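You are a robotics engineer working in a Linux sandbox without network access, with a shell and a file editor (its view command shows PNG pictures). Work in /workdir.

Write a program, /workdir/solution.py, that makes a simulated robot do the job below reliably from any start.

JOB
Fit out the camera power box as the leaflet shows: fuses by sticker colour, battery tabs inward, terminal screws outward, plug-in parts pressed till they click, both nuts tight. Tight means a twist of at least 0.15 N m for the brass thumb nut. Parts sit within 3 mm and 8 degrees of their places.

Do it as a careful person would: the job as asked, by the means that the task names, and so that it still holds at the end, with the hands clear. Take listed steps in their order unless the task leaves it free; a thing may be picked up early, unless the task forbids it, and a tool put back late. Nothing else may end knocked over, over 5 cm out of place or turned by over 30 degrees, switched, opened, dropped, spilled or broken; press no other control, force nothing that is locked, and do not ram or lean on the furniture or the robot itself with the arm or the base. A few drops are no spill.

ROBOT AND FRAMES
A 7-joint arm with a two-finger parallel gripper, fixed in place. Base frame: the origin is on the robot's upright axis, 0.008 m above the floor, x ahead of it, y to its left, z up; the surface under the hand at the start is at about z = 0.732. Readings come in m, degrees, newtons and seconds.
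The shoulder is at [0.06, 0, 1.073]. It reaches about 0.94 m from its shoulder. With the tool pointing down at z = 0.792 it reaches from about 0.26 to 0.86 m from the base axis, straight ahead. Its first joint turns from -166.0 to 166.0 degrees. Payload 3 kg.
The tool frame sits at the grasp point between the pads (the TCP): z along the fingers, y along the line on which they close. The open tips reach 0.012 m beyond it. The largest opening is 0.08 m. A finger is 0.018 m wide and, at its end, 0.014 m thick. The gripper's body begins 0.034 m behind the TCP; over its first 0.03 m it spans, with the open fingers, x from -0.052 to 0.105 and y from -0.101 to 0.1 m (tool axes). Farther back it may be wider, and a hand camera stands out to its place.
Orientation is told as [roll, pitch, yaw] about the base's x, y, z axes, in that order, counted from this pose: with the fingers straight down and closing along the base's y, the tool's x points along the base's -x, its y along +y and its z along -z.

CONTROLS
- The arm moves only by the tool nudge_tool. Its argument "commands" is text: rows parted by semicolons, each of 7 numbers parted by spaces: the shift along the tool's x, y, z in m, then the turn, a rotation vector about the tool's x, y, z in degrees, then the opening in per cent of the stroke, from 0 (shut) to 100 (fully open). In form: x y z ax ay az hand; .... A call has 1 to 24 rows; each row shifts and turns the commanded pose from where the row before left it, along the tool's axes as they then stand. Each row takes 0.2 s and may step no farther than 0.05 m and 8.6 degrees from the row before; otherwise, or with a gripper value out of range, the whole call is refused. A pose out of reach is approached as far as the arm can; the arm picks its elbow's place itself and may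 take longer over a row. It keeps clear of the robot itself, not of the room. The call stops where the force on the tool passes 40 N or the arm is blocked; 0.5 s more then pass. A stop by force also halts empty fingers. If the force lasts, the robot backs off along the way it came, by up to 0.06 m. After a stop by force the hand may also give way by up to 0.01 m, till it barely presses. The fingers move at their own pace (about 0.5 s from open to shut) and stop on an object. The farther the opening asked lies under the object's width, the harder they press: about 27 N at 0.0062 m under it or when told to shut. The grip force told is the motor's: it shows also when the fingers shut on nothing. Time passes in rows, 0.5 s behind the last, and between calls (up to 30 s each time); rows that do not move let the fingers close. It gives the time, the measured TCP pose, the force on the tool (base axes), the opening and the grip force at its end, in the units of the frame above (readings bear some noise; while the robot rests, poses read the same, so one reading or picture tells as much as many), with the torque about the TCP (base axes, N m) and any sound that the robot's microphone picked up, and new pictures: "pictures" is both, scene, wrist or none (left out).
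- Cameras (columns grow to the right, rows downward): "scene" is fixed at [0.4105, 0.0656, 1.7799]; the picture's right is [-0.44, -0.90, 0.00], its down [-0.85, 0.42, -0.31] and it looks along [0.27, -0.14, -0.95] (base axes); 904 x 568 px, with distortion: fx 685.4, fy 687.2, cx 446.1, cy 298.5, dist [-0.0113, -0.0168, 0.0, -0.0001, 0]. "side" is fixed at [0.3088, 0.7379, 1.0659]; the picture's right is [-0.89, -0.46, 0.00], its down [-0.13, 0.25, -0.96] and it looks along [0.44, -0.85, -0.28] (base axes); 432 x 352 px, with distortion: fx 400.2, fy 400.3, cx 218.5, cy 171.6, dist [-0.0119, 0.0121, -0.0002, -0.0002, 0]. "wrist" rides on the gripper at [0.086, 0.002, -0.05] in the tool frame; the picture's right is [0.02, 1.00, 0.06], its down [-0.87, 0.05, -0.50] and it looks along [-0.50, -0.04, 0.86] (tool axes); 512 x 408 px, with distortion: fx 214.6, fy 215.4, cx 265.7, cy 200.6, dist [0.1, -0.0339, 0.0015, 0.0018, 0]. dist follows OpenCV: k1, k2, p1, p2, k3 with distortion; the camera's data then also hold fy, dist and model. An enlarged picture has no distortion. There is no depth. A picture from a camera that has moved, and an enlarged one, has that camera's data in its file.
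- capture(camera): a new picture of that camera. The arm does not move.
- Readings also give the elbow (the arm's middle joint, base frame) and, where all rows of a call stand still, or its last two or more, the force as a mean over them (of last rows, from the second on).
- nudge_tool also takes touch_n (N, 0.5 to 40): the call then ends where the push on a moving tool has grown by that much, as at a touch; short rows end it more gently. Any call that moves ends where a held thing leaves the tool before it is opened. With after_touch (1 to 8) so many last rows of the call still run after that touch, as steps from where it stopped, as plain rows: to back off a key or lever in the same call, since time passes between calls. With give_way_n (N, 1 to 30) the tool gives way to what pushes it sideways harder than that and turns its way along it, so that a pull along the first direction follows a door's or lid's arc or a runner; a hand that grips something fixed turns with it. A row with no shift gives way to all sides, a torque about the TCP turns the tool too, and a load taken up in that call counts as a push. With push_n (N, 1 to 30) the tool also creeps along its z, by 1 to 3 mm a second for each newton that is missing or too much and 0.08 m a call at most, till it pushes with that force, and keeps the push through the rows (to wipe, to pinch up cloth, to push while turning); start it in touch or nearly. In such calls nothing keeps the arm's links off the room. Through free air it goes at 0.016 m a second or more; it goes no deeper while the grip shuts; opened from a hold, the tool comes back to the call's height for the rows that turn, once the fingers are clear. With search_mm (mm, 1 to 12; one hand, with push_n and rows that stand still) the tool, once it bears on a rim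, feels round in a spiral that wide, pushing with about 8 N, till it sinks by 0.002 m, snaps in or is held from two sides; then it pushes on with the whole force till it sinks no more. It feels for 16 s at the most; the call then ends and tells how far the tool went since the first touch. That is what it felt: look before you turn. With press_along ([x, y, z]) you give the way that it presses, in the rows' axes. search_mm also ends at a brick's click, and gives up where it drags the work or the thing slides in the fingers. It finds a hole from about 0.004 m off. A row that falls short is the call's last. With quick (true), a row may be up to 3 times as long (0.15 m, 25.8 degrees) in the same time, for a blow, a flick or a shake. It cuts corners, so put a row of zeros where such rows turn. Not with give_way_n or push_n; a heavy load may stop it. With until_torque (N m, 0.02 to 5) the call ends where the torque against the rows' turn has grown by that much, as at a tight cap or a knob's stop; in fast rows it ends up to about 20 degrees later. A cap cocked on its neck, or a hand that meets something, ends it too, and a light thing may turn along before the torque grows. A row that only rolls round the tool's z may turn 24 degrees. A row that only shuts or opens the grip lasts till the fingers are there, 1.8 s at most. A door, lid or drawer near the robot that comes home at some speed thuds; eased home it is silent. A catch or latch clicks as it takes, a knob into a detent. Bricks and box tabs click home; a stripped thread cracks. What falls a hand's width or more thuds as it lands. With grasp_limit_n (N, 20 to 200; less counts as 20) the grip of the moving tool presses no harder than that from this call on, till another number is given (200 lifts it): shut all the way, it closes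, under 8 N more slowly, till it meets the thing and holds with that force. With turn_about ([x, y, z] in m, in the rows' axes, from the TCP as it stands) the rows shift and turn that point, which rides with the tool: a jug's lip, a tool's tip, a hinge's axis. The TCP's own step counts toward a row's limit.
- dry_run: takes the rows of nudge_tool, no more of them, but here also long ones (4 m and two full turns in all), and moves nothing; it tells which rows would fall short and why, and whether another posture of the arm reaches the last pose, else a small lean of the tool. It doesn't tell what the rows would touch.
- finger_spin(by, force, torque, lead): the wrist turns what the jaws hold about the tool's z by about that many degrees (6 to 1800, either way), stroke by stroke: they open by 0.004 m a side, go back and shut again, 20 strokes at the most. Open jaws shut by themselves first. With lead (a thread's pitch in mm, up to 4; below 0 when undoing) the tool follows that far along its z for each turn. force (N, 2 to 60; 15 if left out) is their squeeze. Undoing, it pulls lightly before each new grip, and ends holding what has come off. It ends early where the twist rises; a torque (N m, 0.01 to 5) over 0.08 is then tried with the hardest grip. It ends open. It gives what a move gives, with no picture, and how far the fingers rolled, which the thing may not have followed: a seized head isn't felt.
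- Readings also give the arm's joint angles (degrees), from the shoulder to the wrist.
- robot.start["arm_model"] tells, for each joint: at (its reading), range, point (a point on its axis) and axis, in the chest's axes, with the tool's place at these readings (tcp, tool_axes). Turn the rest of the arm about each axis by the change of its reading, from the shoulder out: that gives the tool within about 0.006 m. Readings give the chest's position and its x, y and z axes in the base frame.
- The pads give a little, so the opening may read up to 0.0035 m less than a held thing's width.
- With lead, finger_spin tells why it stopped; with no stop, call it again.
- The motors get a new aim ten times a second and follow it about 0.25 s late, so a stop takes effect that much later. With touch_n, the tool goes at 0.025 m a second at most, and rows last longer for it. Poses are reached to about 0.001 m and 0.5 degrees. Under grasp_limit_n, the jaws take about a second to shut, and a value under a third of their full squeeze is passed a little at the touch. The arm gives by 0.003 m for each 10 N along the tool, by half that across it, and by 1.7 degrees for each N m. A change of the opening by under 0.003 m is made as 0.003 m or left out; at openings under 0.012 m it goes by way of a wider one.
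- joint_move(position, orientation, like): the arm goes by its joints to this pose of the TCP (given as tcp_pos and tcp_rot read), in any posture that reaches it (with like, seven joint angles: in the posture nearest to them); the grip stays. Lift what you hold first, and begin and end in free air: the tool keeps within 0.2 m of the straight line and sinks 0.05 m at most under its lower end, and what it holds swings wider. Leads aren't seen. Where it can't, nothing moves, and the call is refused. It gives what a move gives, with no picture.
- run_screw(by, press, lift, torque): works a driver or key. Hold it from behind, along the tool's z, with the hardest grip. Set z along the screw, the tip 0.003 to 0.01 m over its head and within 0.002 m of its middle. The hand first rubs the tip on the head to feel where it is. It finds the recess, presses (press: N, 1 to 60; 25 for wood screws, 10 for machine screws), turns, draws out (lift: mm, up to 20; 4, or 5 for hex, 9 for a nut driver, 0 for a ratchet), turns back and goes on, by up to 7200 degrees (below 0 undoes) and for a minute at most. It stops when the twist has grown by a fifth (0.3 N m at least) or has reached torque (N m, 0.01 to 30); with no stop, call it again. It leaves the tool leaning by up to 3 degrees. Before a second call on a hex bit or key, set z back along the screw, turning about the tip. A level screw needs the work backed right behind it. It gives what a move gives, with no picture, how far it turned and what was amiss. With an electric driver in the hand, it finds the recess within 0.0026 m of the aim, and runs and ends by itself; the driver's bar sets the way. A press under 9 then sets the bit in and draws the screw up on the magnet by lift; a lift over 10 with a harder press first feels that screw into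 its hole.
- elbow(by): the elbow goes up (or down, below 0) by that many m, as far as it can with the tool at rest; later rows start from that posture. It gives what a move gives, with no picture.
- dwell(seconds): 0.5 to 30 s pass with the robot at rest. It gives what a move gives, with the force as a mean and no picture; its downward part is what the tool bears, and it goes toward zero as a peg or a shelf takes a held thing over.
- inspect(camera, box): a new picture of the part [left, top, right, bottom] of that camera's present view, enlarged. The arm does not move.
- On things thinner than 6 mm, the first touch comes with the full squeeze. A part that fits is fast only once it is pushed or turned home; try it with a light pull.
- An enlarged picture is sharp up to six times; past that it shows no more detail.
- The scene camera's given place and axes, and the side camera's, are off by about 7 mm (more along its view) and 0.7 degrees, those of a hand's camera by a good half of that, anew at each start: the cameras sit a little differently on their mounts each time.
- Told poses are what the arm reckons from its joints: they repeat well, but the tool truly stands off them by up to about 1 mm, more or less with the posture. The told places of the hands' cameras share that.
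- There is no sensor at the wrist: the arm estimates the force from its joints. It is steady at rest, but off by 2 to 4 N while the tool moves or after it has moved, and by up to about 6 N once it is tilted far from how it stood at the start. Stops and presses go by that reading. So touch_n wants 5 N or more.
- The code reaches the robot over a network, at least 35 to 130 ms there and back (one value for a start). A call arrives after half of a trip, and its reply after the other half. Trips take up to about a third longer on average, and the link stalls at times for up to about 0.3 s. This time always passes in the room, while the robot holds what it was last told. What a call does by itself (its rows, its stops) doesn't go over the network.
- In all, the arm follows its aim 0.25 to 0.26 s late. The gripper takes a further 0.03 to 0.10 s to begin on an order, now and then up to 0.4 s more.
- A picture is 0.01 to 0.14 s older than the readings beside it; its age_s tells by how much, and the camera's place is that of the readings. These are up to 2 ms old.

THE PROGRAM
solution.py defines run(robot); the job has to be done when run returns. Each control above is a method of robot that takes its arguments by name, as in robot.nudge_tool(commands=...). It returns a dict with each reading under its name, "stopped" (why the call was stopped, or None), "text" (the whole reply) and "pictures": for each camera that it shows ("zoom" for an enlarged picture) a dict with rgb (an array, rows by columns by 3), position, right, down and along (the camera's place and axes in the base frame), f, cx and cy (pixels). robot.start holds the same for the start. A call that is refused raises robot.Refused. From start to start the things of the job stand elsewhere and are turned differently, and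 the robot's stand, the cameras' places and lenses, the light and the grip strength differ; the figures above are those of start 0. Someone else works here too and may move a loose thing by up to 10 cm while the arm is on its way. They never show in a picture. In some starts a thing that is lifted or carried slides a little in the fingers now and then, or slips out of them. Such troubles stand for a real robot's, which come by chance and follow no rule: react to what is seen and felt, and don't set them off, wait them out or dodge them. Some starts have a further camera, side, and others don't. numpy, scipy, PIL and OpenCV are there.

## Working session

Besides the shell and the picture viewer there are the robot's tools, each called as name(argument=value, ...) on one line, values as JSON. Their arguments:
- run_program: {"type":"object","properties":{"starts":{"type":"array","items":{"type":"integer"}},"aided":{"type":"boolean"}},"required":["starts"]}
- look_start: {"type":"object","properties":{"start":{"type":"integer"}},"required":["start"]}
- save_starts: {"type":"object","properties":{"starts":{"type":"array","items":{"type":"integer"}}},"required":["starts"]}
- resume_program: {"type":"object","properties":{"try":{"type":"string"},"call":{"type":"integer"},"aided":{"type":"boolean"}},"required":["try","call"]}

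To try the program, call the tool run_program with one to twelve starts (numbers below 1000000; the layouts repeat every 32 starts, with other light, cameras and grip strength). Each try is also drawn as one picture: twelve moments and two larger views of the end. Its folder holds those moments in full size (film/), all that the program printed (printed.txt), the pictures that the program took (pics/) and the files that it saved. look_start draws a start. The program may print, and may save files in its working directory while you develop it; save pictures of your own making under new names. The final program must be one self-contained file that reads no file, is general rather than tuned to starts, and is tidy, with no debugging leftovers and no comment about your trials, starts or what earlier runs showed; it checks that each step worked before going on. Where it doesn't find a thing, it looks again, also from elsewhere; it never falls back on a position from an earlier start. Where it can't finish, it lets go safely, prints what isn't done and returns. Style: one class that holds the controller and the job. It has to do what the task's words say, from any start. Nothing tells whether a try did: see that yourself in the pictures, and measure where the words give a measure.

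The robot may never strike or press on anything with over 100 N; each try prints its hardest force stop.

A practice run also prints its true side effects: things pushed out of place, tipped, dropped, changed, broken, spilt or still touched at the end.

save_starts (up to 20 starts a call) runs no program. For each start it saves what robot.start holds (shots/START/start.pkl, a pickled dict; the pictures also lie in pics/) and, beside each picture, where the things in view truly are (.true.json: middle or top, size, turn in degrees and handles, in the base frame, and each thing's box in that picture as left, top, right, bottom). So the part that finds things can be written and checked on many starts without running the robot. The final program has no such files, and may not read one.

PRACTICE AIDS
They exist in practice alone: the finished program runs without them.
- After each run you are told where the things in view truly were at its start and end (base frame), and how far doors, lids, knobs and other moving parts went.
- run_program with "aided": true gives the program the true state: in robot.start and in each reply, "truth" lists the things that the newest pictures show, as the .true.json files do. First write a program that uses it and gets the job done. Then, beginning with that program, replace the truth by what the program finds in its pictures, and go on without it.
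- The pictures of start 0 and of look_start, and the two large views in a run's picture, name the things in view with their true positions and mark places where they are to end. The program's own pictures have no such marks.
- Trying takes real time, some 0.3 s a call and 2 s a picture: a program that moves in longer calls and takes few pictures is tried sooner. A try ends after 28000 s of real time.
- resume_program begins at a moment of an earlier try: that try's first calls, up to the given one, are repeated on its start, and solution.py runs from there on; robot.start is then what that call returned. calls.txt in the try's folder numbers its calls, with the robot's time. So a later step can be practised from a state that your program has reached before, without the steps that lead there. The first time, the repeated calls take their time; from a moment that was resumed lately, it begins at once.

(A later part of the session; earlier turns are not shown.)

```bash
cd /workdir && cat s/80_job.py s/99_tail.py s/x_t.py s/x_debug.py mk
```

```text
    # -------------------------------------------------------------------------- the job

    def list_steps(self):
        """The leaflet's steps in order, each with its part's seat and how far above that the way in begins."""
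        def step(kind, x, y, bottom, rim, clicks=False, yaw=0):
            seat = self.box @ pose(np.array([x, y, bottom]) * self.scale - Z * kind.hull[:, 2].min(), rot(Z * yaw))
            return Record(kind=kind, seat=seat, entry=(rim - bottom) * self.scale, clicks=clicks, clicked=False,
                          tight=False, done=False)

        def plugs(kinds, bottom, clicks=True, yaw=0):
            return [step(kind, x, y, bottom, rim, clicks, yaw)
                    for kind, (x, y, _, _, rim) in zip(kinds, SOCKETS[kinds[0].shape])]

        kinds = self.kinds
        return [plugs([kinds['supply']], FLOOR), plugs([kinds['battery']], FLOOR, False),
                [step(kinds['strap'], *np.mean(STUDS, 0), 41.3, STUD_TOP)],
                [step(kinds['nut'], x, y, 49.4, STUD_TOP) for x, y in STUDS], plugs([kinds['relay']], 0),
                plugs(self.stickers, 3.1, yaw=90), plugs([kinds['terminal']] * 6, 0.9)]

    @staticmethod
    def in_seat(part, step, up=2.2, lean=6.5):
        errors = inv(step.seat) @ part.frame @ part.kind.alike
        turned = angle(errors[0, :3, 2], Z) if part.kind.shape == 'nut' else norm(rotvec(errors)).min()
        return part.kind is step.kind and norm(errors[0, :2, 3]) < 2.4 and -2.2 < errors[0, 2, 3] < up and turned < lean

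    def check_seat(self, step, part):
        """Judge a part at its seat, after sending it home if it stands short of that; returns it as last seen."""
        if not self.in_seat(part, step, step.entry, 12):
            self.track_box()
        if self.in_seat(part, step, step.entry, 12):
            if step.clicks and not step.clicked:
                self.press_home(step, part)
                part = self.look_again(part)
            elif step.kind.shape == 'nut' and not self.in_seat(part, step):
                self.tighten(step, part)
        if not self.in_seat(part, step):
            self.track_box()
            part = self.look_again(part, (1, 2))
        step.done = part.fitted = self.in_seat(part, step) and step.clicked == step.clicks
        return part

    def install(self, step, move):
        """Bring the held part into its seat and check it there."""
        if step.clicks:
            entered = self.plug_in(step, move.place)
        elif step.kind.shape == 'nut':
            entered = self.start_nut(step, move.place)
        else:
            entered = self.feel_in(move.place, step.entry, 9)
        if not entered:
            raise RuntimeError(f'the {step.kind.name} did not go in')
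        part = self.let_go(move.release) if self.held else self.note(step.kind, step.seat)
        return self.check_seat(step, self.look_again(part))

    def carry_out(self, part, move, step=None):
        """Make a planned move; returns the part as it is seen afterwards."""
        if move.goal == 'drag':
            return self.drag(part, move)
        self.pick(part, move)
        if move.goal == 'seat':
            return self.install(step, move)
        if move.goal == 'table':
            self.travel(move.place @ inv(self.held.frame))
            self.creep(shifted(move.place @ inv(self.held.frame), -0.7 * Z))
        elif not self.feel_in(move.place, 6, 6):
            raise RuntimeError('the fuse did not go into the holder')
        placed = self.let_go(move.release)
        placed.set_out = part.set_out + 1 if step else 0
        return self.look_again(placed)

    def helps(self, part, move):
        """Whether the move gets the part any further; once it is set out on the table, it has to be turned."""
        if move is None:
            return False
        turned = self.turns_needed(part.kind, move.place) < self.turns_needed(part.kind, part.frame)
        return move.goal != 'table' or not part.set_out or turned

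    def make_way(self, part, step, depth=2):
        """Park one of the loose parts that hinder this one; returns whether that was possible."""
        others = self.loose_parts([part])
        move = self.plan(part, step, others)
        if move is None or step and not self.helps(part, move):
            return False
        tools = np.array([move.tool, move.place @ inv(move.hold)])
        bodies = join([*moved(tools, hand_blocks(move.opening)), moved(move.place, part.kind.blocks)])
        for other in others:
            if clearance(bodies, other.blocks).min() < 3:
                other = self.look_again(other)
                aside = self.plan(other)
                if aside:
                    self.carry_out(other, aside)
                if aside or depth and self.make_way(other, None, depth - 1):
                    return True
        return False

    def mat_offsets(self):
        """The mat's two sides, and how far each has been drawn to the front."""
        sides = np.array([(-340, 0, 0), (370, 0, 0)])
        return apply(self.mat, sides), -apply(inv(self.mat_home) @ self.mat, sides)[:, 1]

    def draw_nearer(self, points):
        """Draw the mat nearer if one of these points on it is too far for the upright hand; returns whether it did."""
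        far = [point for point in points if not reachable(pose(point, tool_axes(bearing(point - SHOULDER))), 707)]
        if not far or self.mat_offsets()[1].max() > 135:
            return False
        self.slide_mat(far[0], -40)
        return True

    def push_mat_back(self):
        sides, offsets = self.mat_offsets()
        self.slide_mat(sides[offsets.argmax()], min(40, offsets.max() - 10))

    def advance(self, steps):
        """Take the part that is nearest to being fitted, and move it on for as long as that helps."""
        self.track_box()
        if self.draw_nearer(step.seat[:3, 3] for step in steps):
            return
        for step, part in itertools.product(steps, self.loose_parts()):
            if not step.done and self.in_seat(part, step, step.entry, 12) and self.check_seat(step, part).fitted:
                return
        waiting = {step.kind.name: step for step in reversed(steps) if not step.done}
        parts = sorted((part for part in self.loose_parts() if part.kind.name in waiting),
                       key=lambda part: (self.turns_needed(part.kind, part.frame), -part.set_out))
        if not parts:
            raise RuntimeError(f'no {" or ".join(waiting)} was found')
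        part = next((part for part in parts if self.helps(part, self.plan(part, waiting[part.kind.name]))), None)
        if part:
            part, step = self.look_again(part), waiting[part.kind.name]
            for _ in range(4):
                move = None if step.done else self.plan(part, step)
                if not self.helps(part, move):
                    break
                part = self.carry_out(part, move, step)
        elif not (self.draw_nearer(part.frame[:3, 3] for part in parts if self.on_mat(part))
                  or any(self.make_way(part, waiting[part.kind.name]) for part in parts)):
            for part in parts:
                part.set_out = 0
            self.mishaps = []
            raise RuntimeError(f'no way was found to take the {" or the ".join(waiting)}')

    def put_aside(self):
        """Lay what the hand still holds on the table."""
        part = Record(kind=self.held.kind, frame=self.tool @ self.held.frame)
        spot = self.free_spots(part, False)[0]
        lean = heading(self.tool)[0]
        axes = rot(-lean) @ self.tool[:3, :3]
        bodies = moved(pose(axes=axes), join([hand_blocks(self.gap), moved(self.held.frame, part.kind.blocks)]))
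        target = pose(spot - Z * corners(bodies)[:, 2].min(), axes)
        self.travel(target)
        self.creep(shifted(target, -Z))
        self.let_go(self.gap + 16)

    def clear_hand(self):
        """Get the hand empty and clear of things."""
        if self.cramped:
            self.unfold()
        if self.held:
            self.put_aside()
        if self.opening < self.gap - 1:
            self.set_fingers(self.gap + 4)
        self.rise()
        self.opening = 80.0

    def persist(self, action, finished, tries):
        """Repeat an action till it is finished, taking stock anew after each failure; returns whether it was."""
        failures_in_a_row = 0
        for _ in range(tries):
            if finished() or failures_in_a_row == 12:
                break
            try:
                if self.unsure:
                    place = self.tool[:3, 3]
                    self.clear_hand()
                    if self.steps:
                        self.track_box()
                        self.search(place)
                        self.unsure = False
                action()
                failures_in_a_row = 0
            except (RuntimeError, self.robot.Refused) as trouble:
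                print(f'Trying again: {trouble}')
                failures_in_a_row += 1
                self.unsure = True
        return finished()

    def tighten_nuts(self, steps):
        """Tighten the nuts in turn, since each one tips the strap under the other."""
        for step in (steps[1], steps[0], steps[1]):
            self.tighten(step, next(part for part in self.parts if self.in_seat(part, step)))

    def fit_out(self):
        """Take the leaflet's steps in order, up to one that cannot be done."""
        for steps in self.groups:
            tries = 8 + 5 * len(steps)
            if not self.persist(lambda: self.advance(steps), lambda: all(step.done for step in steps), tries):
                return
            if steps[0].kind.shape == 'nut':
                if not self.persist(lambda: self.tighten_nuts(steps), lambda: all(step.tight for step in steps), 3):
                    return

    def withdraw(self):
        for action in (self.clear_hand, self.clear_hand, lambda: self.travel(self.home)):
            try:
                action()
            except (RuntimeError, self.robot.Refused) as trouble:
                print(f'While withdrawing: {trouble}')

    def run(self):
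        if self.persist(self.measure_box, lambda: bool(self.stickers), 3):
            self.groups = self.list_steps()
            self.steps = sum(self.groups, [])
            self.fit_out()
            mat_back = self.persist(self.push_mat_back, lambda: self.mat_offsets()[1].max() < 25, 8)
            left = [step.kind.name for step in self.steps if not step.done]
            left += ['tightening a nut' for step in self.steps if step.kind.shape == 'nut' and not step.tight]
            left += [] if mat_back else ['sliding the mat back']
        else:
            left = ['the whole job, as the box could not be made out']
        self.unsure = False
        self.withdraw()
        print(f'Not done: {", ".join(left)}.' if left else 'The power box is fitted out.')


def run(robot):
    PowerBoxFitter(robot).run()
def run(robot):
    j=restore(robot,'/workdir/runs/049_start64/0260_state.pkl'); j.aim=j.tool.copy(); j.opening=j.gap
    st=j.groups[3][0]
    j.forget(min(j.parts,key=lambda p:norm(p.frame[:3,3]-j.in_box(300,-84,-4))))
    try:
        j.check_seat(st,j.look_again(j.note(st.kind,st.seat))); log('done',st.done)
        j.match_box(j.look_at(j.in_box(20,0,0),312,480,attempt=1),13,8)
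        s0=j.spin; j.spin=lambda t,s=60,torque=.2: s0(t,s,0.07 if s==15 else torque)
        j.groups=j.groups[:5]; j.fit_out(); log([(s.done,s.tight) for s in j.steps[:6]])
    except Exception: log(traceback.format_exc())


import pickle, time, re, traceback
np.set_printoptions(precision=1, suppress=True, linewidth=200)
_log=open('log.txt','w')
NAME={'terminal':'terminal block','battery':'stand-by battery','strap':'battery strap','supply':'supply module'}
class Spy:
    def __init__(s,r): s.r=r; s.start=r.start; s.Refused=r.Refused; s.truth=[]; s.n=0; s.t=0
    def __getattr__(s,n):
        def f(**k):
            d=getattr(s.r,n)(**k); s.n+=1; s.t=d.get('time_s',s.t)
            if n=='inspect': s.truth=d.get('truth') or []
            for l in d['text'].split('\n'):
                if n!='inspect' and l.split(':')[0] not in ('mean force','time_s','tcp_pos','tcp_rot','force','torque','finger_gap','gripper_force','joint angles','elbow','chest position','chest axes','stops so far') and 'joints allow' not in l and 'as much as was asked' not in l and n not in('elbow','finger_spin'): log('    >>',l[:170])
            if n=='finger_spin': log('    spin',k['by'],re.findall(r'rolled: (\S+)',d['text']),[l[:60] for l in d['text'].split('\n') if 'stopped' in l or 'heard' in l])
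            return d
        return f
SPY=None
def log(*a): _print('%d'%SPY.n,*a,file=_log,flush=True)
_print=print
def print(*a): log('!!',*a); _print(*a)
class Debug(PowerBoxFitter):
    def b(j,p): return (apply(inv(j.box),p)/j.scale).round()
    def err(j,kind,frame):
        T=[t for t in SPY.truth if t['name']==NAME.get(kind.name,kind.name)]
        c=apply(frame,(kind.hull.max(0)+kind.hull.min(0))/2)
        if not T: return None
        t=min(T,key=lambda t:norm(np.array(t['centre'])*1000-c)); return np.array(t['centre'])*1000-c,t['yaw'],t['tilt']
    def dump(j,tag,**k):
        vs=[Record(**{a:b for a,b in v.__dict__.items() if a not in('tree','masks','points')}) for v in k.pop('views',[])]
        pickle.dump(dict(views=vs,box=j.box,mat=j.mat,mat_home=j.mat_home,scale=j.scale,me=j.mount_error,mount=j.mount,lens=j.lens if not vs else None,cast=j.cast,tool=j.tool,aim=j.aim,gap=j.gap,opening=j.opening,truth=SPY.truth,done=[s.done for s in j.steps],flags=[(s.clicked,s.tight) for s in j.steps],home=j.home,hj=j.home_joints,stickers=[s.name for s in j.stickers],parts=[(p.kind.name,p.frame,p.fitted,p.set_out) for p in j.parts],**k),open('%04d_%s.pkl'%(SPY.n,tag),'wb'))
    def locate(j,views,kind,point,hints=()):
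        r=super().locate(views,kind,point,hints); j.sc.append('%s %.2f'%(kind.name,r[1])); j.views=views; j.best=max(j.best,r[1]); return r
    def study(j,point,kinds,attempt=0,hints=()):
        j.sc=[]; j.views=[]; j.best=0; p=super().study(point,kinds,attempt,hints)
        if p: j.forget(p)
        if j.best<0.62: j.dump('study',views=j.views,point=point,kinds=[k.name for k in kinds],hints=hints)
        if p: j.parts.append(p)
        x=''
        if p:
            x='up %s'%p.frame[2,:3].round(2).tolist()
            if len(hints): x+=' moved %s %.0f'%((p.frame-hints[0])[:3,3]@j.box[:3,:3],norm(rotvec(inv(hints[0])@p.frame@p.kind.alike)).min())
            e=j.err(p.kind,p.frame)
            if e and norm(e[0])>2: x+=' TRUTH-OFF %s'%e[0]
        log('  study',j.b(point),*j.sc,x); return p
    def match_box(j,v,r,st):
        F,s=super().match_box(v,r,st); d=inv(j.box)@F; log('  BOX'+'2'*(r>4),d[:2,3].round(2).tolist(),rotvec(d)[2].round(2),'%.2f'%s); return F,s
    def slide_mat(j,point,d):
        log('SLIDE',j.b(point),d); j.tr=[]
        try: super().slide_mat(point,d)
        finally: log('  offsets',j.mat_offsets()[1],'force %.0f'%max([0]+[norm(f) for z,f in j.tr])); j.tr=None
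    def search(j,near):
        log('search'); super().search(near); log('search end, missing',[k.name for k in j.missing()])
    def advance(j,steps):
        j.dump('state'); super().advance(steps)
    def carry_out(j,part,m,step=None):
        f=lambda T:'t%.0f/r%.0f'%(np.degrees(np.arctan2(T[2,0],-T[2,2])),np.degrees(np.arcsin(T[2,1])))
        g=inv(m.hold)
        log('MOVE',part.kind.name,j.b(part.frame[:3,3]),'%s%s%s %s>%s c%s o%.0f,%.0f'%(m.goal,'*' if getattr(m,'askew',0) else '','' if step else ' PARK',f(m.tool),f(m.place@g),'xyz'[np.abs(g[:3,1]).argmax()],m.opening-getattr(m,'width',0),getattr(m,'release',0)-getattr(m,'width',0)),j.b(m.place[:3,3]),'t=%.0f'%SPY.t)
        return super().carry_out(part,m,step)
    def pick(j,part,m):
        try: super().pick(part,m)
        except RuntimeError: log('  gap %.1f for %.1f'%(j.gap,m.width),'short',(j.tool-m.tool)[:3,3]@j.box[:3,:3],j.force); j.dump('short',move=m); raise
    def plug_in(j,step,place):
        n=SPY.n; T=place@inv(j.held.frame); r=super().plug_in(step,place); log('  plug_in',r,step.clicked,'calls',SPY.n-n,(j.tool-T)[:3,3]@j.box[:3,:3],j.force); return r
    def feel_in(j,place,entry,touch):
        n=SPY.n; T=place@inv(j.held.frame); r=super().feel_in(place,entry,touch); log('  feel_in',r,'calls',SPY.n-n,(j.tool-T)[:3,3]@j.box[:3,:3],j.force); return r
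    def follow(j,*a,**k):
        r=super().follow(*a,**k)
        if getattr(j,'tr',None) is not None: j.tr.append((j.tool[2,3],j.force))
        return r
    def press(j,force,travel):
        j.tr=[]; z=j.tool[2,3]-travel+2; f=j.force
        try: r=super().press(force,travel); return r
        finally: log('  press',' '.join('%.1f:%.0f/%.0f'%(a-z,(b-f)[2],norm((b-f)[:2])) for a,b in j.tr)); j.tr=None
    def press_home(j,*a):
        log('  PRESS_HOME'); super().press_home(*a)
    def install(j,step,move):
        p=super().install(step,move); e=inv(step.seat)@p.frame@p.kind.alike
        log('  DONE' if step.done else '  NOT SEATED',p.kind.name,e[0,:3,3],norm(rotvec(e)).min().round(1)); return p
def run(robot):
    global SPY
    SPY=Spy(robot); j=Debug(SPY); t0=time.time(); c0=time.process_time()
    try: j.run()
    except Exception: log('!! CRASH',traceback.format_exc())
    j.dump('end'); log('END done',sum(s.done for s in j.steps),'scale %.3f'%j.scale,'sim %.0f real %.0f cpu %.0f'%(SPY.t,time.time()-t0,time.process_time()-c0))
def restore(robot,f):
    global SPY
    SPY=Spy(robot); D=pickle.load(open(f,'rb')); SPY.n=int(f.split('/')[-1][:4])
    SPY.start=dict(robot.start,pictures={'wrist':D['lens']}); j=Debug(SPY)
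    j.box,j.scale,j.mount_error,j.mount,j.cast=D['box'],D['scale'],D['me'],D['mount'],D['cast']
    j.kinds=kit(j.scale); j.stickers=[j.kinds[n] for n in D['stickers']]
    j.mat,j.mat_home=D.get('mat',j.box),D.get('mat_home',j.box); j.note_slide(np.eye(4),False); j.keep_out=moved(j.mat_home,scaled(keep_out_blocks(),j.scale))
    j.groups=j.list_steps(); j.steps=sum(j.groups,[])
    for s,d in zip(j.steps,D['done']): s.done=d
    for n,fr,fit,so in D['parts']: j.note(j.kinds[n],fr).__dict__.update(set_out=so,fitted=fit)
    j.aim,j.opening,j.home,j.unsure=D['aim'],D['opening'],D['home'],False
    j.home_joints=D.get('hj',[9.1,-28.7,.5,150.1,.3,58.6,9.4])
    for s,f in zip(j.steps,D['flags']): s.clicked,s.tight=f
    return j
#!/bin/bash
cd /workdir
if [ "$1" = final ]; then cat s/[0-9]*.py > solution.py; else cat s/[0-8]*.py s/x_debug.py $@ > solution.py; fi
python -c "import ast;ast.parse(open('solution.py').read())" && wc -l solution.py
```

```bash
cd /workdir && cat s/10_control.py s/20_box.py
```

```text
class PowerBoxFitter:
    """The arm's controller and the job. A step that goes wrong raises RuntimeError and is tried anew."""

    def __init__(self, robot):
        self.robot = robot
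        self.sounds = ''
        self.read(robot.start)
        self.home, self.aim, self.opening = self.tool.copy(), self.tool.copy(), 80.0
        self.home_joints = list(self.joints)
        self.mount = inv(self.tool) @ self.camera_pose(robot.start['pictures']['wrist'])
        self.lens = robot.start['pictures']['wrist']
        self.mount_error = np.eye(4)
        self.box = self.mat = self.mat_home = None
        self.scale = 0.97
        self.cast = np.zeros(3, np.float32)
        self.fixtures = self.keep_out = join([])
        self.kinds, self.stickers, self.groups, self.steps, self.parts = {}, [], [], [], []
        self.held, self.unsure, self.cramped = None, True, False
        self.mishaps = []

    # -------------------------------------------------------------------------- controller

    def read(self, reply):
        axes = Rotation.from_euler('xyz', reply['tcp_rot'], degrees=True).as_matrix() @ DOWN
        self.tool = pose(np.array(reply['tcp_pos']) * 1000, axes)
        self.gap, self.force = reply['finger_gap'] * 1000, np.array(reply['force'])
        self.joints = reply['joint angles']
        self.sounds += ' '.join(line for line in reply.get('text', '').splitlines() if 'heard' in line)
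        return reply

    def follow(self, path, **options):
        """Take the tool through these poses; returns why it stopped early, or None."""
        stopped = None
        for first in range(0, len(path), 24):
            poses = np.array([self.aim, *path[first:first + 24]])
            steps = inv(poses[:-1]) @ poses[1:]
            rows = np.column_stack([steps[:, :3, 3] / 1000, rotvec(steps), np.full(len(steps), self.opening / 0.8)])
            commands = '; '.join(' '.join(f'{value:.6f}' for value in row) for row in rows)
            reply = self.read(self.robot.nudge_tool(commands=commands, **options))
            stopped = reply['stopped']
            if 'out of reach' in reply['text'] and norm((poses[-1] - self.tool)[:3, 3]) > 3:
                self.cramped, stopped = True, stopped or 'stopped at the limits of the joints'
            self.aim = self.tool.copy() if stopped else poses[-1]
            if self.held and (self.gap < 1.5 or 'left the tool' in (stopped or '')):
                self.lose_hold()
            if stopped:
                break
        return stopped

    def note_lag(self):
        """Count from where the arm really is, so that the next move makes up for its lag."""
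        lag = inv(self.aim) @ self.tool
        self.aim = self.aim @ pose(0.7 * lag[:3, 3], rot(0.4 * rotvec(lag)))

    def run_path(self, path):
        stopped = self.follow(path)
        if stopped:
            self.mishaps.append(path[-1])
            raise RuntimeError(f'a move was {stopped}')
        self.note_lag()

    def move(self, target, step=45.0):
        self.run_path(between(self.aim, target, step))

    def creep(self, target, step=3.0, touch=7.0):
        """Move slowly till the target or a touch; returns the distance that is left."""
        self.follow(between(self.aim, target, step), touch_n=touch)
        return norm(target[:3, 3] - self.tool[:3, 3])

    def line_up(self, target, tolerance=0.3):
        """Come down through free air to a pose and stand right on it."""
        self.travel(target)
        if self.creep(target, 4.5) > 3:
            self.mishaps.append(target)
            raise RuntimeError('the hand met something on its way down')
        for _ in range(3):
            self.note_lag()
            beside, turned = norm((self.tool - target)[:2, 3]), norm(rotvec(inv(target) @ self.tool))
            if beside < tolerance and turned < 1.5 * tolerance:
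                return
            self.follow([target])

    def set_fingers(self, opening, gently=False):
        self.opening = float(np.clip(opening, 0, 80))
        self.follow([self.aim], grasp_limit_n=20 if gently else 200)

    def loose_parts(self, but=()):
        return [part for part in without(self.parts, but) if not part.fitted]

    def obstacles(self, but=()):
        return join([self.fixtures] + [part.blocks for part in without(self.parts, but)])

    def headroom(self, tools):
        """How far the hand and its load are from all that is known, and from wherever a loose part could lie."""
        bodies = hand_blocks(max(self.gap, self.opening))
        if self.held:
            slid = shifted(self.held.frame, 6 * Z)
            bodies = join([bodies, *moved(np.array([self.held.frame, slid]), self.held.kind.blocks)])
        level = 780.0
        if self.box is not None:
            waiting = [np.ptp(step.kind.hull[:, 2]) for step in self.steps if not step.done]
            level = self.in_box(0, 0, MAT)[2] + max(waiting, default=0)
        obstacles = join([self.obstacles(), self.keep_out, block(0, 0, 4000, 4000, 0, level)])
        return clearance(moved(tools, bodies), obstacles, 12.0).min(-1)

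    def above(self, tool):
        tools = shifted(tool, np.arange(0, 200, 3)[:, None] * Z)
        return tools[self.headroom(tools).argmax()]

    def route(self, start, end):
        """The corners of the lowest clear way between two clear poses, through as few awkward postures as can be."""
        outward = unit(((start + end)[:3, 3] / 2 - SHOULDER) * (1, 1, 0))
        middle = pose(SHOULDER + 560 * outward, tool_axes((heading(start)[1] + heading(end)[1]) / 2))
        routes = [[end]]
        low, high = sorted((start[2, 3], end[2, 3]))
        for height in (*(high + np.array([0, 15, 35, 60, 100, 150])), (low + high) / 2, low):
            first, via, last = (shifted(tool, Z * (height - tool[2, 3])) for tool in (start, middle, end))
            routes += [[first, last, end], [first, via, last, end], [via, end]]
        least = np.clip(self.headroom(np.array([start, end])).min() - 2, 2, 8)
        best, fewest = None, np.inf
        for route in routes:
            tools = np.concatenate([between(a, b, 8, 4) for a, b in zip([start] + route, route)])
            awkward = np.sum(~reachable(tools, FULL_STRETCH))
            within_reach = reachable(tools, FULL_STRETCH, passing=True)[len(tools) // 10:].all()
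            if awkward < fewest and within_reach and self.headroom(tools).min() > least:
                best, fewest = route, awkward
                if not awkward:
                    break
        if best is None:
            raise RuntimeError('no clear way was found')
        return best

    def rise(self):
        clear = self.above(self.aim)
        if clear[2, 3] > self.aim[2, 3] + 1:
            self.move(clear, 12)

    def travel(self, target):
        """Rise clear of things and go to the target, or to the first clear pose above it."""
        start = self.above(self.aim)
        path = list(between(self.aim, start, 12))
        for corner in self.route(start, self.above(target)):
            if not np.allclose(corner, path[-1]):
                path += [*between(path[-1], corner, 30 if corner[2, 3] < path[-1][2, 3] - 1 else 45), corner]
        self.run_path(path)

    def unfold(self):
        """Get the arm out of a cramped posture: lift the hand well up, and go home by the joints."""
        inward = shifted(self.aim, (self.home - self.aim)[:3, 3] * (0.3, 0.3, 1))
        for target in (self.above(self.aim), inward):
            for _ in range(6):
                if not self.follow(between(self.aim, pose(target[:3, 3], self.aim), 15)):
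                    break
        turns = Rotation.from_matrix(self.home[:3, :3] @ DOWN).as_euler('xyz', degrees=True)
        self.read(self.robot.joint_move(position=(self.home[:3, 3] / 1000).tolist(), orientation=turns.tolist(),
                                        like=self.home_joints))
        self.aim, self.cramped = self.tool.copy(), False

    # -------------------------------------------------------------------------- camera

    @staticmethod
    def camera_pose(picture):
        axes = np.column_stack([picture['right'], picture['down'], picture['along']])
        return pose(np.array(picture['position']) * 1000, Rotation.from_matrix(axes).as_matrix())

    def photograph(self, point, width):
        """An enlarged wrist picture that shows about this width around the point."""
        lens = self.lens
        local = apply(inv(self.tool @ self.mount @ self.mount_error), point)
        matrix = np.array([[lens['f'], 0, lens['cx']], [0, lens.get('fy', lens['f']), lens['cy']], [0, 0, 1]])
        distortion = np.array(lens.get('dist', np.zeros(5)), float)
        middle = cv2.projectPoints(local[None], np.zeros(3), np.zeros(3), matrix, distortion)[0].ravel()
        size = np.array(lens['rgb'].shape[1::-1], float)
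        half = size / 2 * np.clip(width * lens['f'] / local[2] / size[0], 1 / 6, 0.95)
        middle = np.clip(middle, half, size - half)
        window = [float(value) for value in (*(middle - half), *(middle + half))]
        picture = self.robot.inspect(camera='wrist', box=window)['pictures']['zoom']
        told = self.camera_pose(picture)
        return Record(rgb=np.asarray(picture['rgb']), f=picture['f'], centre=np.array([picture['cx'], picture['cy']]),
                      told=told, eye=told @ self.mount_error, fingers=moved(self.tool, hand_blocks(self.gap)[:4]))

    def viewpoint(self, point, distance, axes, sideways=0.0, forward=22.0):
        """The tool pose from which the camera sees the point clear of the fingers."""
        local = self.mount[:3, 3] + distance * rot(Y * -forward) @ rot(X * sideways) @ Z
        return pose(point - axes @ local, axes)

    def look_at(self, point, distance, width, sides=(-18, 18), attempt=0):
        """Pictures of the point from these sides; later attempts stand elsewhere."""
        ahead = bearing(point - SHOULDER) + (0, 70, -70, 170)[attempt % 4]
        stances = ((5, 22, 0), (15, 22, 20), (0, 25, 5), (0, 35, 20), (0, 35, 60),
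                   (-10, 35, 35), (-20, 35, 60), (-30, 35, 110))
        choices = np.array([[self.viewpoint(point, distance + farther, tool_axes(ahead + yaw, tilt), side, forward)
                             for side in sides]
                            for tilt, forward, farther in stances for yaw in (0, 35, -35, 70, -70, -170)])
        choices = choices[reachable(choices).all(1)]
        choices = choices[(self.headroom(choices) > 11).all(1)]
        if not len(choices):
            return []
        around, spots = self.obstacles(), point + CORNERS * (5, 5, 3) + 4 * Z
        blocked = [sum(hidden(spots, (tool @ self.mount)[:3, 3], around).sum() for tool in tools) + 0.3 * rank
                   for rank, tools in enumerate(choices)]
        views = []
        for tool in sorted(choices[np.argmin(blocked)], key=lambda tool: norm((tool - self.aim)[:3, 3])):
            self.travel(tool)
            if abs(self.joints[2]) > 25 and not views:
                self.read(self.robot.elbow(by=0.3))
                self.aim = self.tool.copy()
                self.move(tool)
            views.append(self.photograph(point, width))
        return views

    # -------------------------------------------------------------------------- the box

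    def in_box(self, x, y, z):
        return apply(self.box, np.stack(np.broadcast_arrays(x, y, z), -1) * self.scale)

    def on_site(self, blocks):
        return moved(self.box, scaled(blocks, self.scale))

    @staticmethod
    def board_in(view, height):
        red, green, blue = cv2.split(cv2.GaussianBlur(view.rgb.astype(np.float32), (0, 0), 1))
        mask = ((blue > 1.6 * red + 10) & (blue > 1.15 * green)).astype(np.uint8)
        mask = cv2.morphologyEx(mask, cv2.MORPH_CLOSE, np.ones((5, 5), np.uint8))
        found = [b for b in blobs(view, mask, height) if 5000 < b.area < 45000 and norm(b.centre[:2]) < 900]
        return max(found, key=lambda b: b.area, default=None)

    def stickers_in(self, view, height):
        mask = np.any([self.colour_mask(view, colour) for colour in ('amber', 'red', 'purple')], 0)
        return [b.centre for b in blobs(view, mask, height) if b.whole and 150 < b.area < 520 and b.sides[1] < 33]

    def note_cast(self, view):
        """Take the light's colour cast from the mat, which is the greenest large thing round the box."""
        logs = np.log(cv2.blur(view.rgb, (5, 5))[::4, ::4].reshape(-1, 3) + 8.0)
        greenest = np.argsort(logs @ (1, -2, 1))
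        mat = np.median(logs[greenest[len(logs) // 20:len(logs) // 4]], 0)
        self.cast = (mat - mat[1] - MAT_COLOUR).astype(np.float32)

    def sticker_row(self, view, board):
        """The two ends of the row of stickers on the board, or None."""
        found = np.array([s for s in self.stickers_in(view, board.centre[2])
                          if cv2.pointPolygonTest(board.hull, (s[0], s[1]), True) > 15])
        for first, last in itertools.combinations(found, 2):
            if np.sum(norm(np.linspace(first, last, 6)[:, None] - found).min(1) < 4) >= 5:
                return sorted((first, last), key=lambda end: -norm(end - board.centre))
        return None

    def find_box(self):
        """Sweep the table for the blue board and take the box's rough pose from the six stickers on it."""
        height = 760.0
        ahead = float(np.clip(bearing(self.tool[:3, 3] - SHOULDER), -30, 45))
        for turn in (0, 35, -35, 70, -70, 15, -15):
            point = SHOULDER * X + rot(Z * (ahead + turn)) @ X * 560 + Z * height
            self.travel(self.viewpoint(point, 340, tool_axes(ahead + turn), forward=28))
            board = self.board_in(self.photograph(point, 900), height)
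            for tilt in (0, -12, 10) if board else ():
                self.travel(self.viewpoint(board.centre, 290, tool_axes(bearing(board.centre - SHOULDER), tilt), 0, 28))
                view = self.photograph(board.centre, 430)
                board = self.board_in(view, height) or board
                self.note_cast(view)
                ends = self.sticker_row(view, board)
                if ends and board.whole:
                    self.box = pose(np.mean(ends, 0), rot(Z * bearing(ends[1] - ends[0])))
                    return view
        raise RuntimeError('the box was not found')

    def adjust(self, sightings):
        """Fit the box's pose, its scale and the camera's seat to (view, box points, pixels, normals)."""
        def errors(values):
            self.box, self.scale = pose(values[:3], rot(Z * values[3])), values[4] / 100
            self.mount_error = pose(values[5:8], rot(values[8:]))
            found = [(values[4:] - (97, 0, 0, 0, 0, 0, 0)) / (6, 8, 8, 10, 0.8, 0.8, 0.8)]
            for view, points, pixels, normals in sightings:
                view.eye = view.told @ self.mount_error
                found.append(np.sum((project(view, self.in_box(*points.T)) - pixels) * normals, -1))
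            return np.concatenate(found)

        guess = np.r_[self.box[:3, 3], bearing(self.box[:3, 0]), self.scale * 100,
                      self.mount_error[:3, 3], rotvec(self.mount_error)]
        left = errors(least_squares(errors, guess, loss='soft_l1', f_scale=0.5).x)
        self.mat = self.mat_home = self.box
        self.fixtures, self.keep_out = self.on_site(join([mat_blocks(), box_blocks()])), self.on_site(keep_out_blocks())
        return np.median(np.abs(left))

    def sticker_sightings(self, view):
        centres = self.in_box(COLUMNS, 0, 0)
        for sticker in self.stickers_in(view, self.box[2, 3]):
            column = np.argmin(norm(centres - sticker))
            if norm(centres[column] - sticker) < 15:
                yield view, np.array([X * COLUMNS[column]] * 2), project(view, sticker), np.eye(2)

    def measure_box(self):
        """Look at the board from all round, to place the box and to learn how the camera sits on the hand."""
        views = [self.find_box()]
        sightings = list(self.sticker_sightings(views[0]))
        self.adjust(sightings)
        for yaw, tilt, roll, distance, sideways, forward in (
                (-80, 0, 0, 200, 22, 12), (-40, -10, 0, 320, -22, 38), (0, 0, -15, 230, 20, 38), (0, 25, 0, 160, 0, 20),
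                (0, 0, 15, 230, -20, 4), (45, 0, 0, 320, 22, 4), (90, 0, 0, 180, -22, 25), (170, 0, 0, 200, 0, 10),
                (170, 30, 0, 280, 15, 35)):
            point, axes = self.in_box(20, 0, 0), tool_axes(bearing(self.box[:3, 3] - SHOULDER) + yaw, tilt, roll)
            target = self.viewpoint(point, distance, axes, sideways, forward)
            if reachable(target) and self.headroom(shifted(target, [-20 * Z, 5 * Z])).min() > 11:
                self.travel(target)
                views.append(self.photograph(point, 320))
                sightings += self.sticker_sightings(views[-1])
                self.adjust(sightings)
        edges = board_edges()
        for tolerance in (5, 4, 3, 2.5, 2.5):
            sightings = []
            for view in views:
                match = match_edges(view, self.box[None], edges * [[self.scale], [1], [1], [1]])
                good = (match.weight[0] > 0) & (match.distance[0] < tolerance)
                covers = join([self.fixtures, view.fingers])
                good &= ~hidden(self.in_box(*edges[:, 0].T) + 0.8 * Z, view.eye[:3, 3], covers)
                sightings.append((view, edges[good, 0], match.target[0, good], match.normal[0, good]))
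            error = self.adjust(sightings)
        if error > 0.6:
            raise RuntimeError('the pictures of the box do not agree')
        self.kinds = kit(self.scale)
        self.read_colours(views[0])

    def match_box(self, views, reach, step):
        """The box's best pose within so many steps of where it was, and its score."""
        edges = board_edges() * [[self.scale], [1], [1], [1]]
        for view in views:
            covers = join([self.obstacles(), view.fingers])
            edges = edges[~hidden(apply(self.box, edges[:, 0]) + 0.8 * Z, view.eye[:3, 3], covers)]
        grid = np.mgrid[-reach:reach + 1, -reach:reach + 1, -2:3].reshape(3, -1).T * step
        frames, level = self.box @ pose(grid * (1, 1, 0), rot(grid * Z * 0.7)), np.eye(6)[:, [0, 1, 5]]
        frames = refine(views, frames, edges[::3], (12, 8), level)
        frames = best_distinct(frames, edge_support(views, frames, edges[::3]), 30)
        frames = refine(views, np.array([self.box, *frames]), edges, (8, 5, 3, 2, 2), level)
        scores = edge_support(views, frames, edges, tolerance=2.5)
        return frames[scores.argmax()], scores.max()

    def track_box(self, with_mat=False):
        """See where the box stands now. It slides on the mat, unless it was the mat that was moved."""
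        for attempt, (reach, step, width, least) in enumerate(((4, 6, 340, 0.7), (13, 8, 480, 0.3))):
            views = self.look_at(self.in_box(20, 0, 0), 0.65 * width, width, attempt=attempt)
            frame, score = self.match_box(views, reach, step) if views else (None, 0)
            if score > least:
                self.note_slide(frame @ inv(self.box), with_mat)
                return
        raise RuntimeError('the box is no longer where it was')

    def on_mat(self, part):
        return corners(part.blocks)[:, 2].min() > self.in_box(0, 0, MAT - 4)[2]

    def note_slide(self, motion, with_mat):
        """Carry along all that moves with the box, or with the box and the mat."""
        self.box, self.mat = motion @ self.box, motion @ self.mat if with_mat else self.mat
        self.fixtures = join([moved(self.mat, scaled(mat_blocks(), self.scale)), self.on_site(box_blocks())])
        for step in self.steps:
            step.seat = motion @ step.seat
        for part in self.parts:
            if part.fitted or with_mat and self.on_mat(part):
                part.frame, part.blocks = motion @ part.frame, moved(motion, part.blocks)

    def read_colours(self, view):
        """Take the light's colour cast from the mat in front of the box, then read the stickers."""
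        pixels = project(view, self.in_box(np.linspace(-100, 170, 60), np.array([[-75], [-85], [-95]]), MAT))
        mat = np.log(np.median(sample(view.rgb, pixels), (0, 1)) + 8)
        self.cast = (mat - mat[1] - MAT_COLOUR).astype(np.float32)
        vars(view).pop('masks', None)
        fuses = [kind for kind in self.kinds.values() if kind.shape == 'fuse']
        self.stickers = []
        for x in COLUMNS:
            pixels = project(view, self.in_box(x + np.linspace(-10, 10, 11), np.linspace(-5, 5, 7)[:, None], 0))
            self.stickers.append(max(fuses, key=lambda kind: sample(self.colour_mask(view, kind.colour), pixels).sum()))
```

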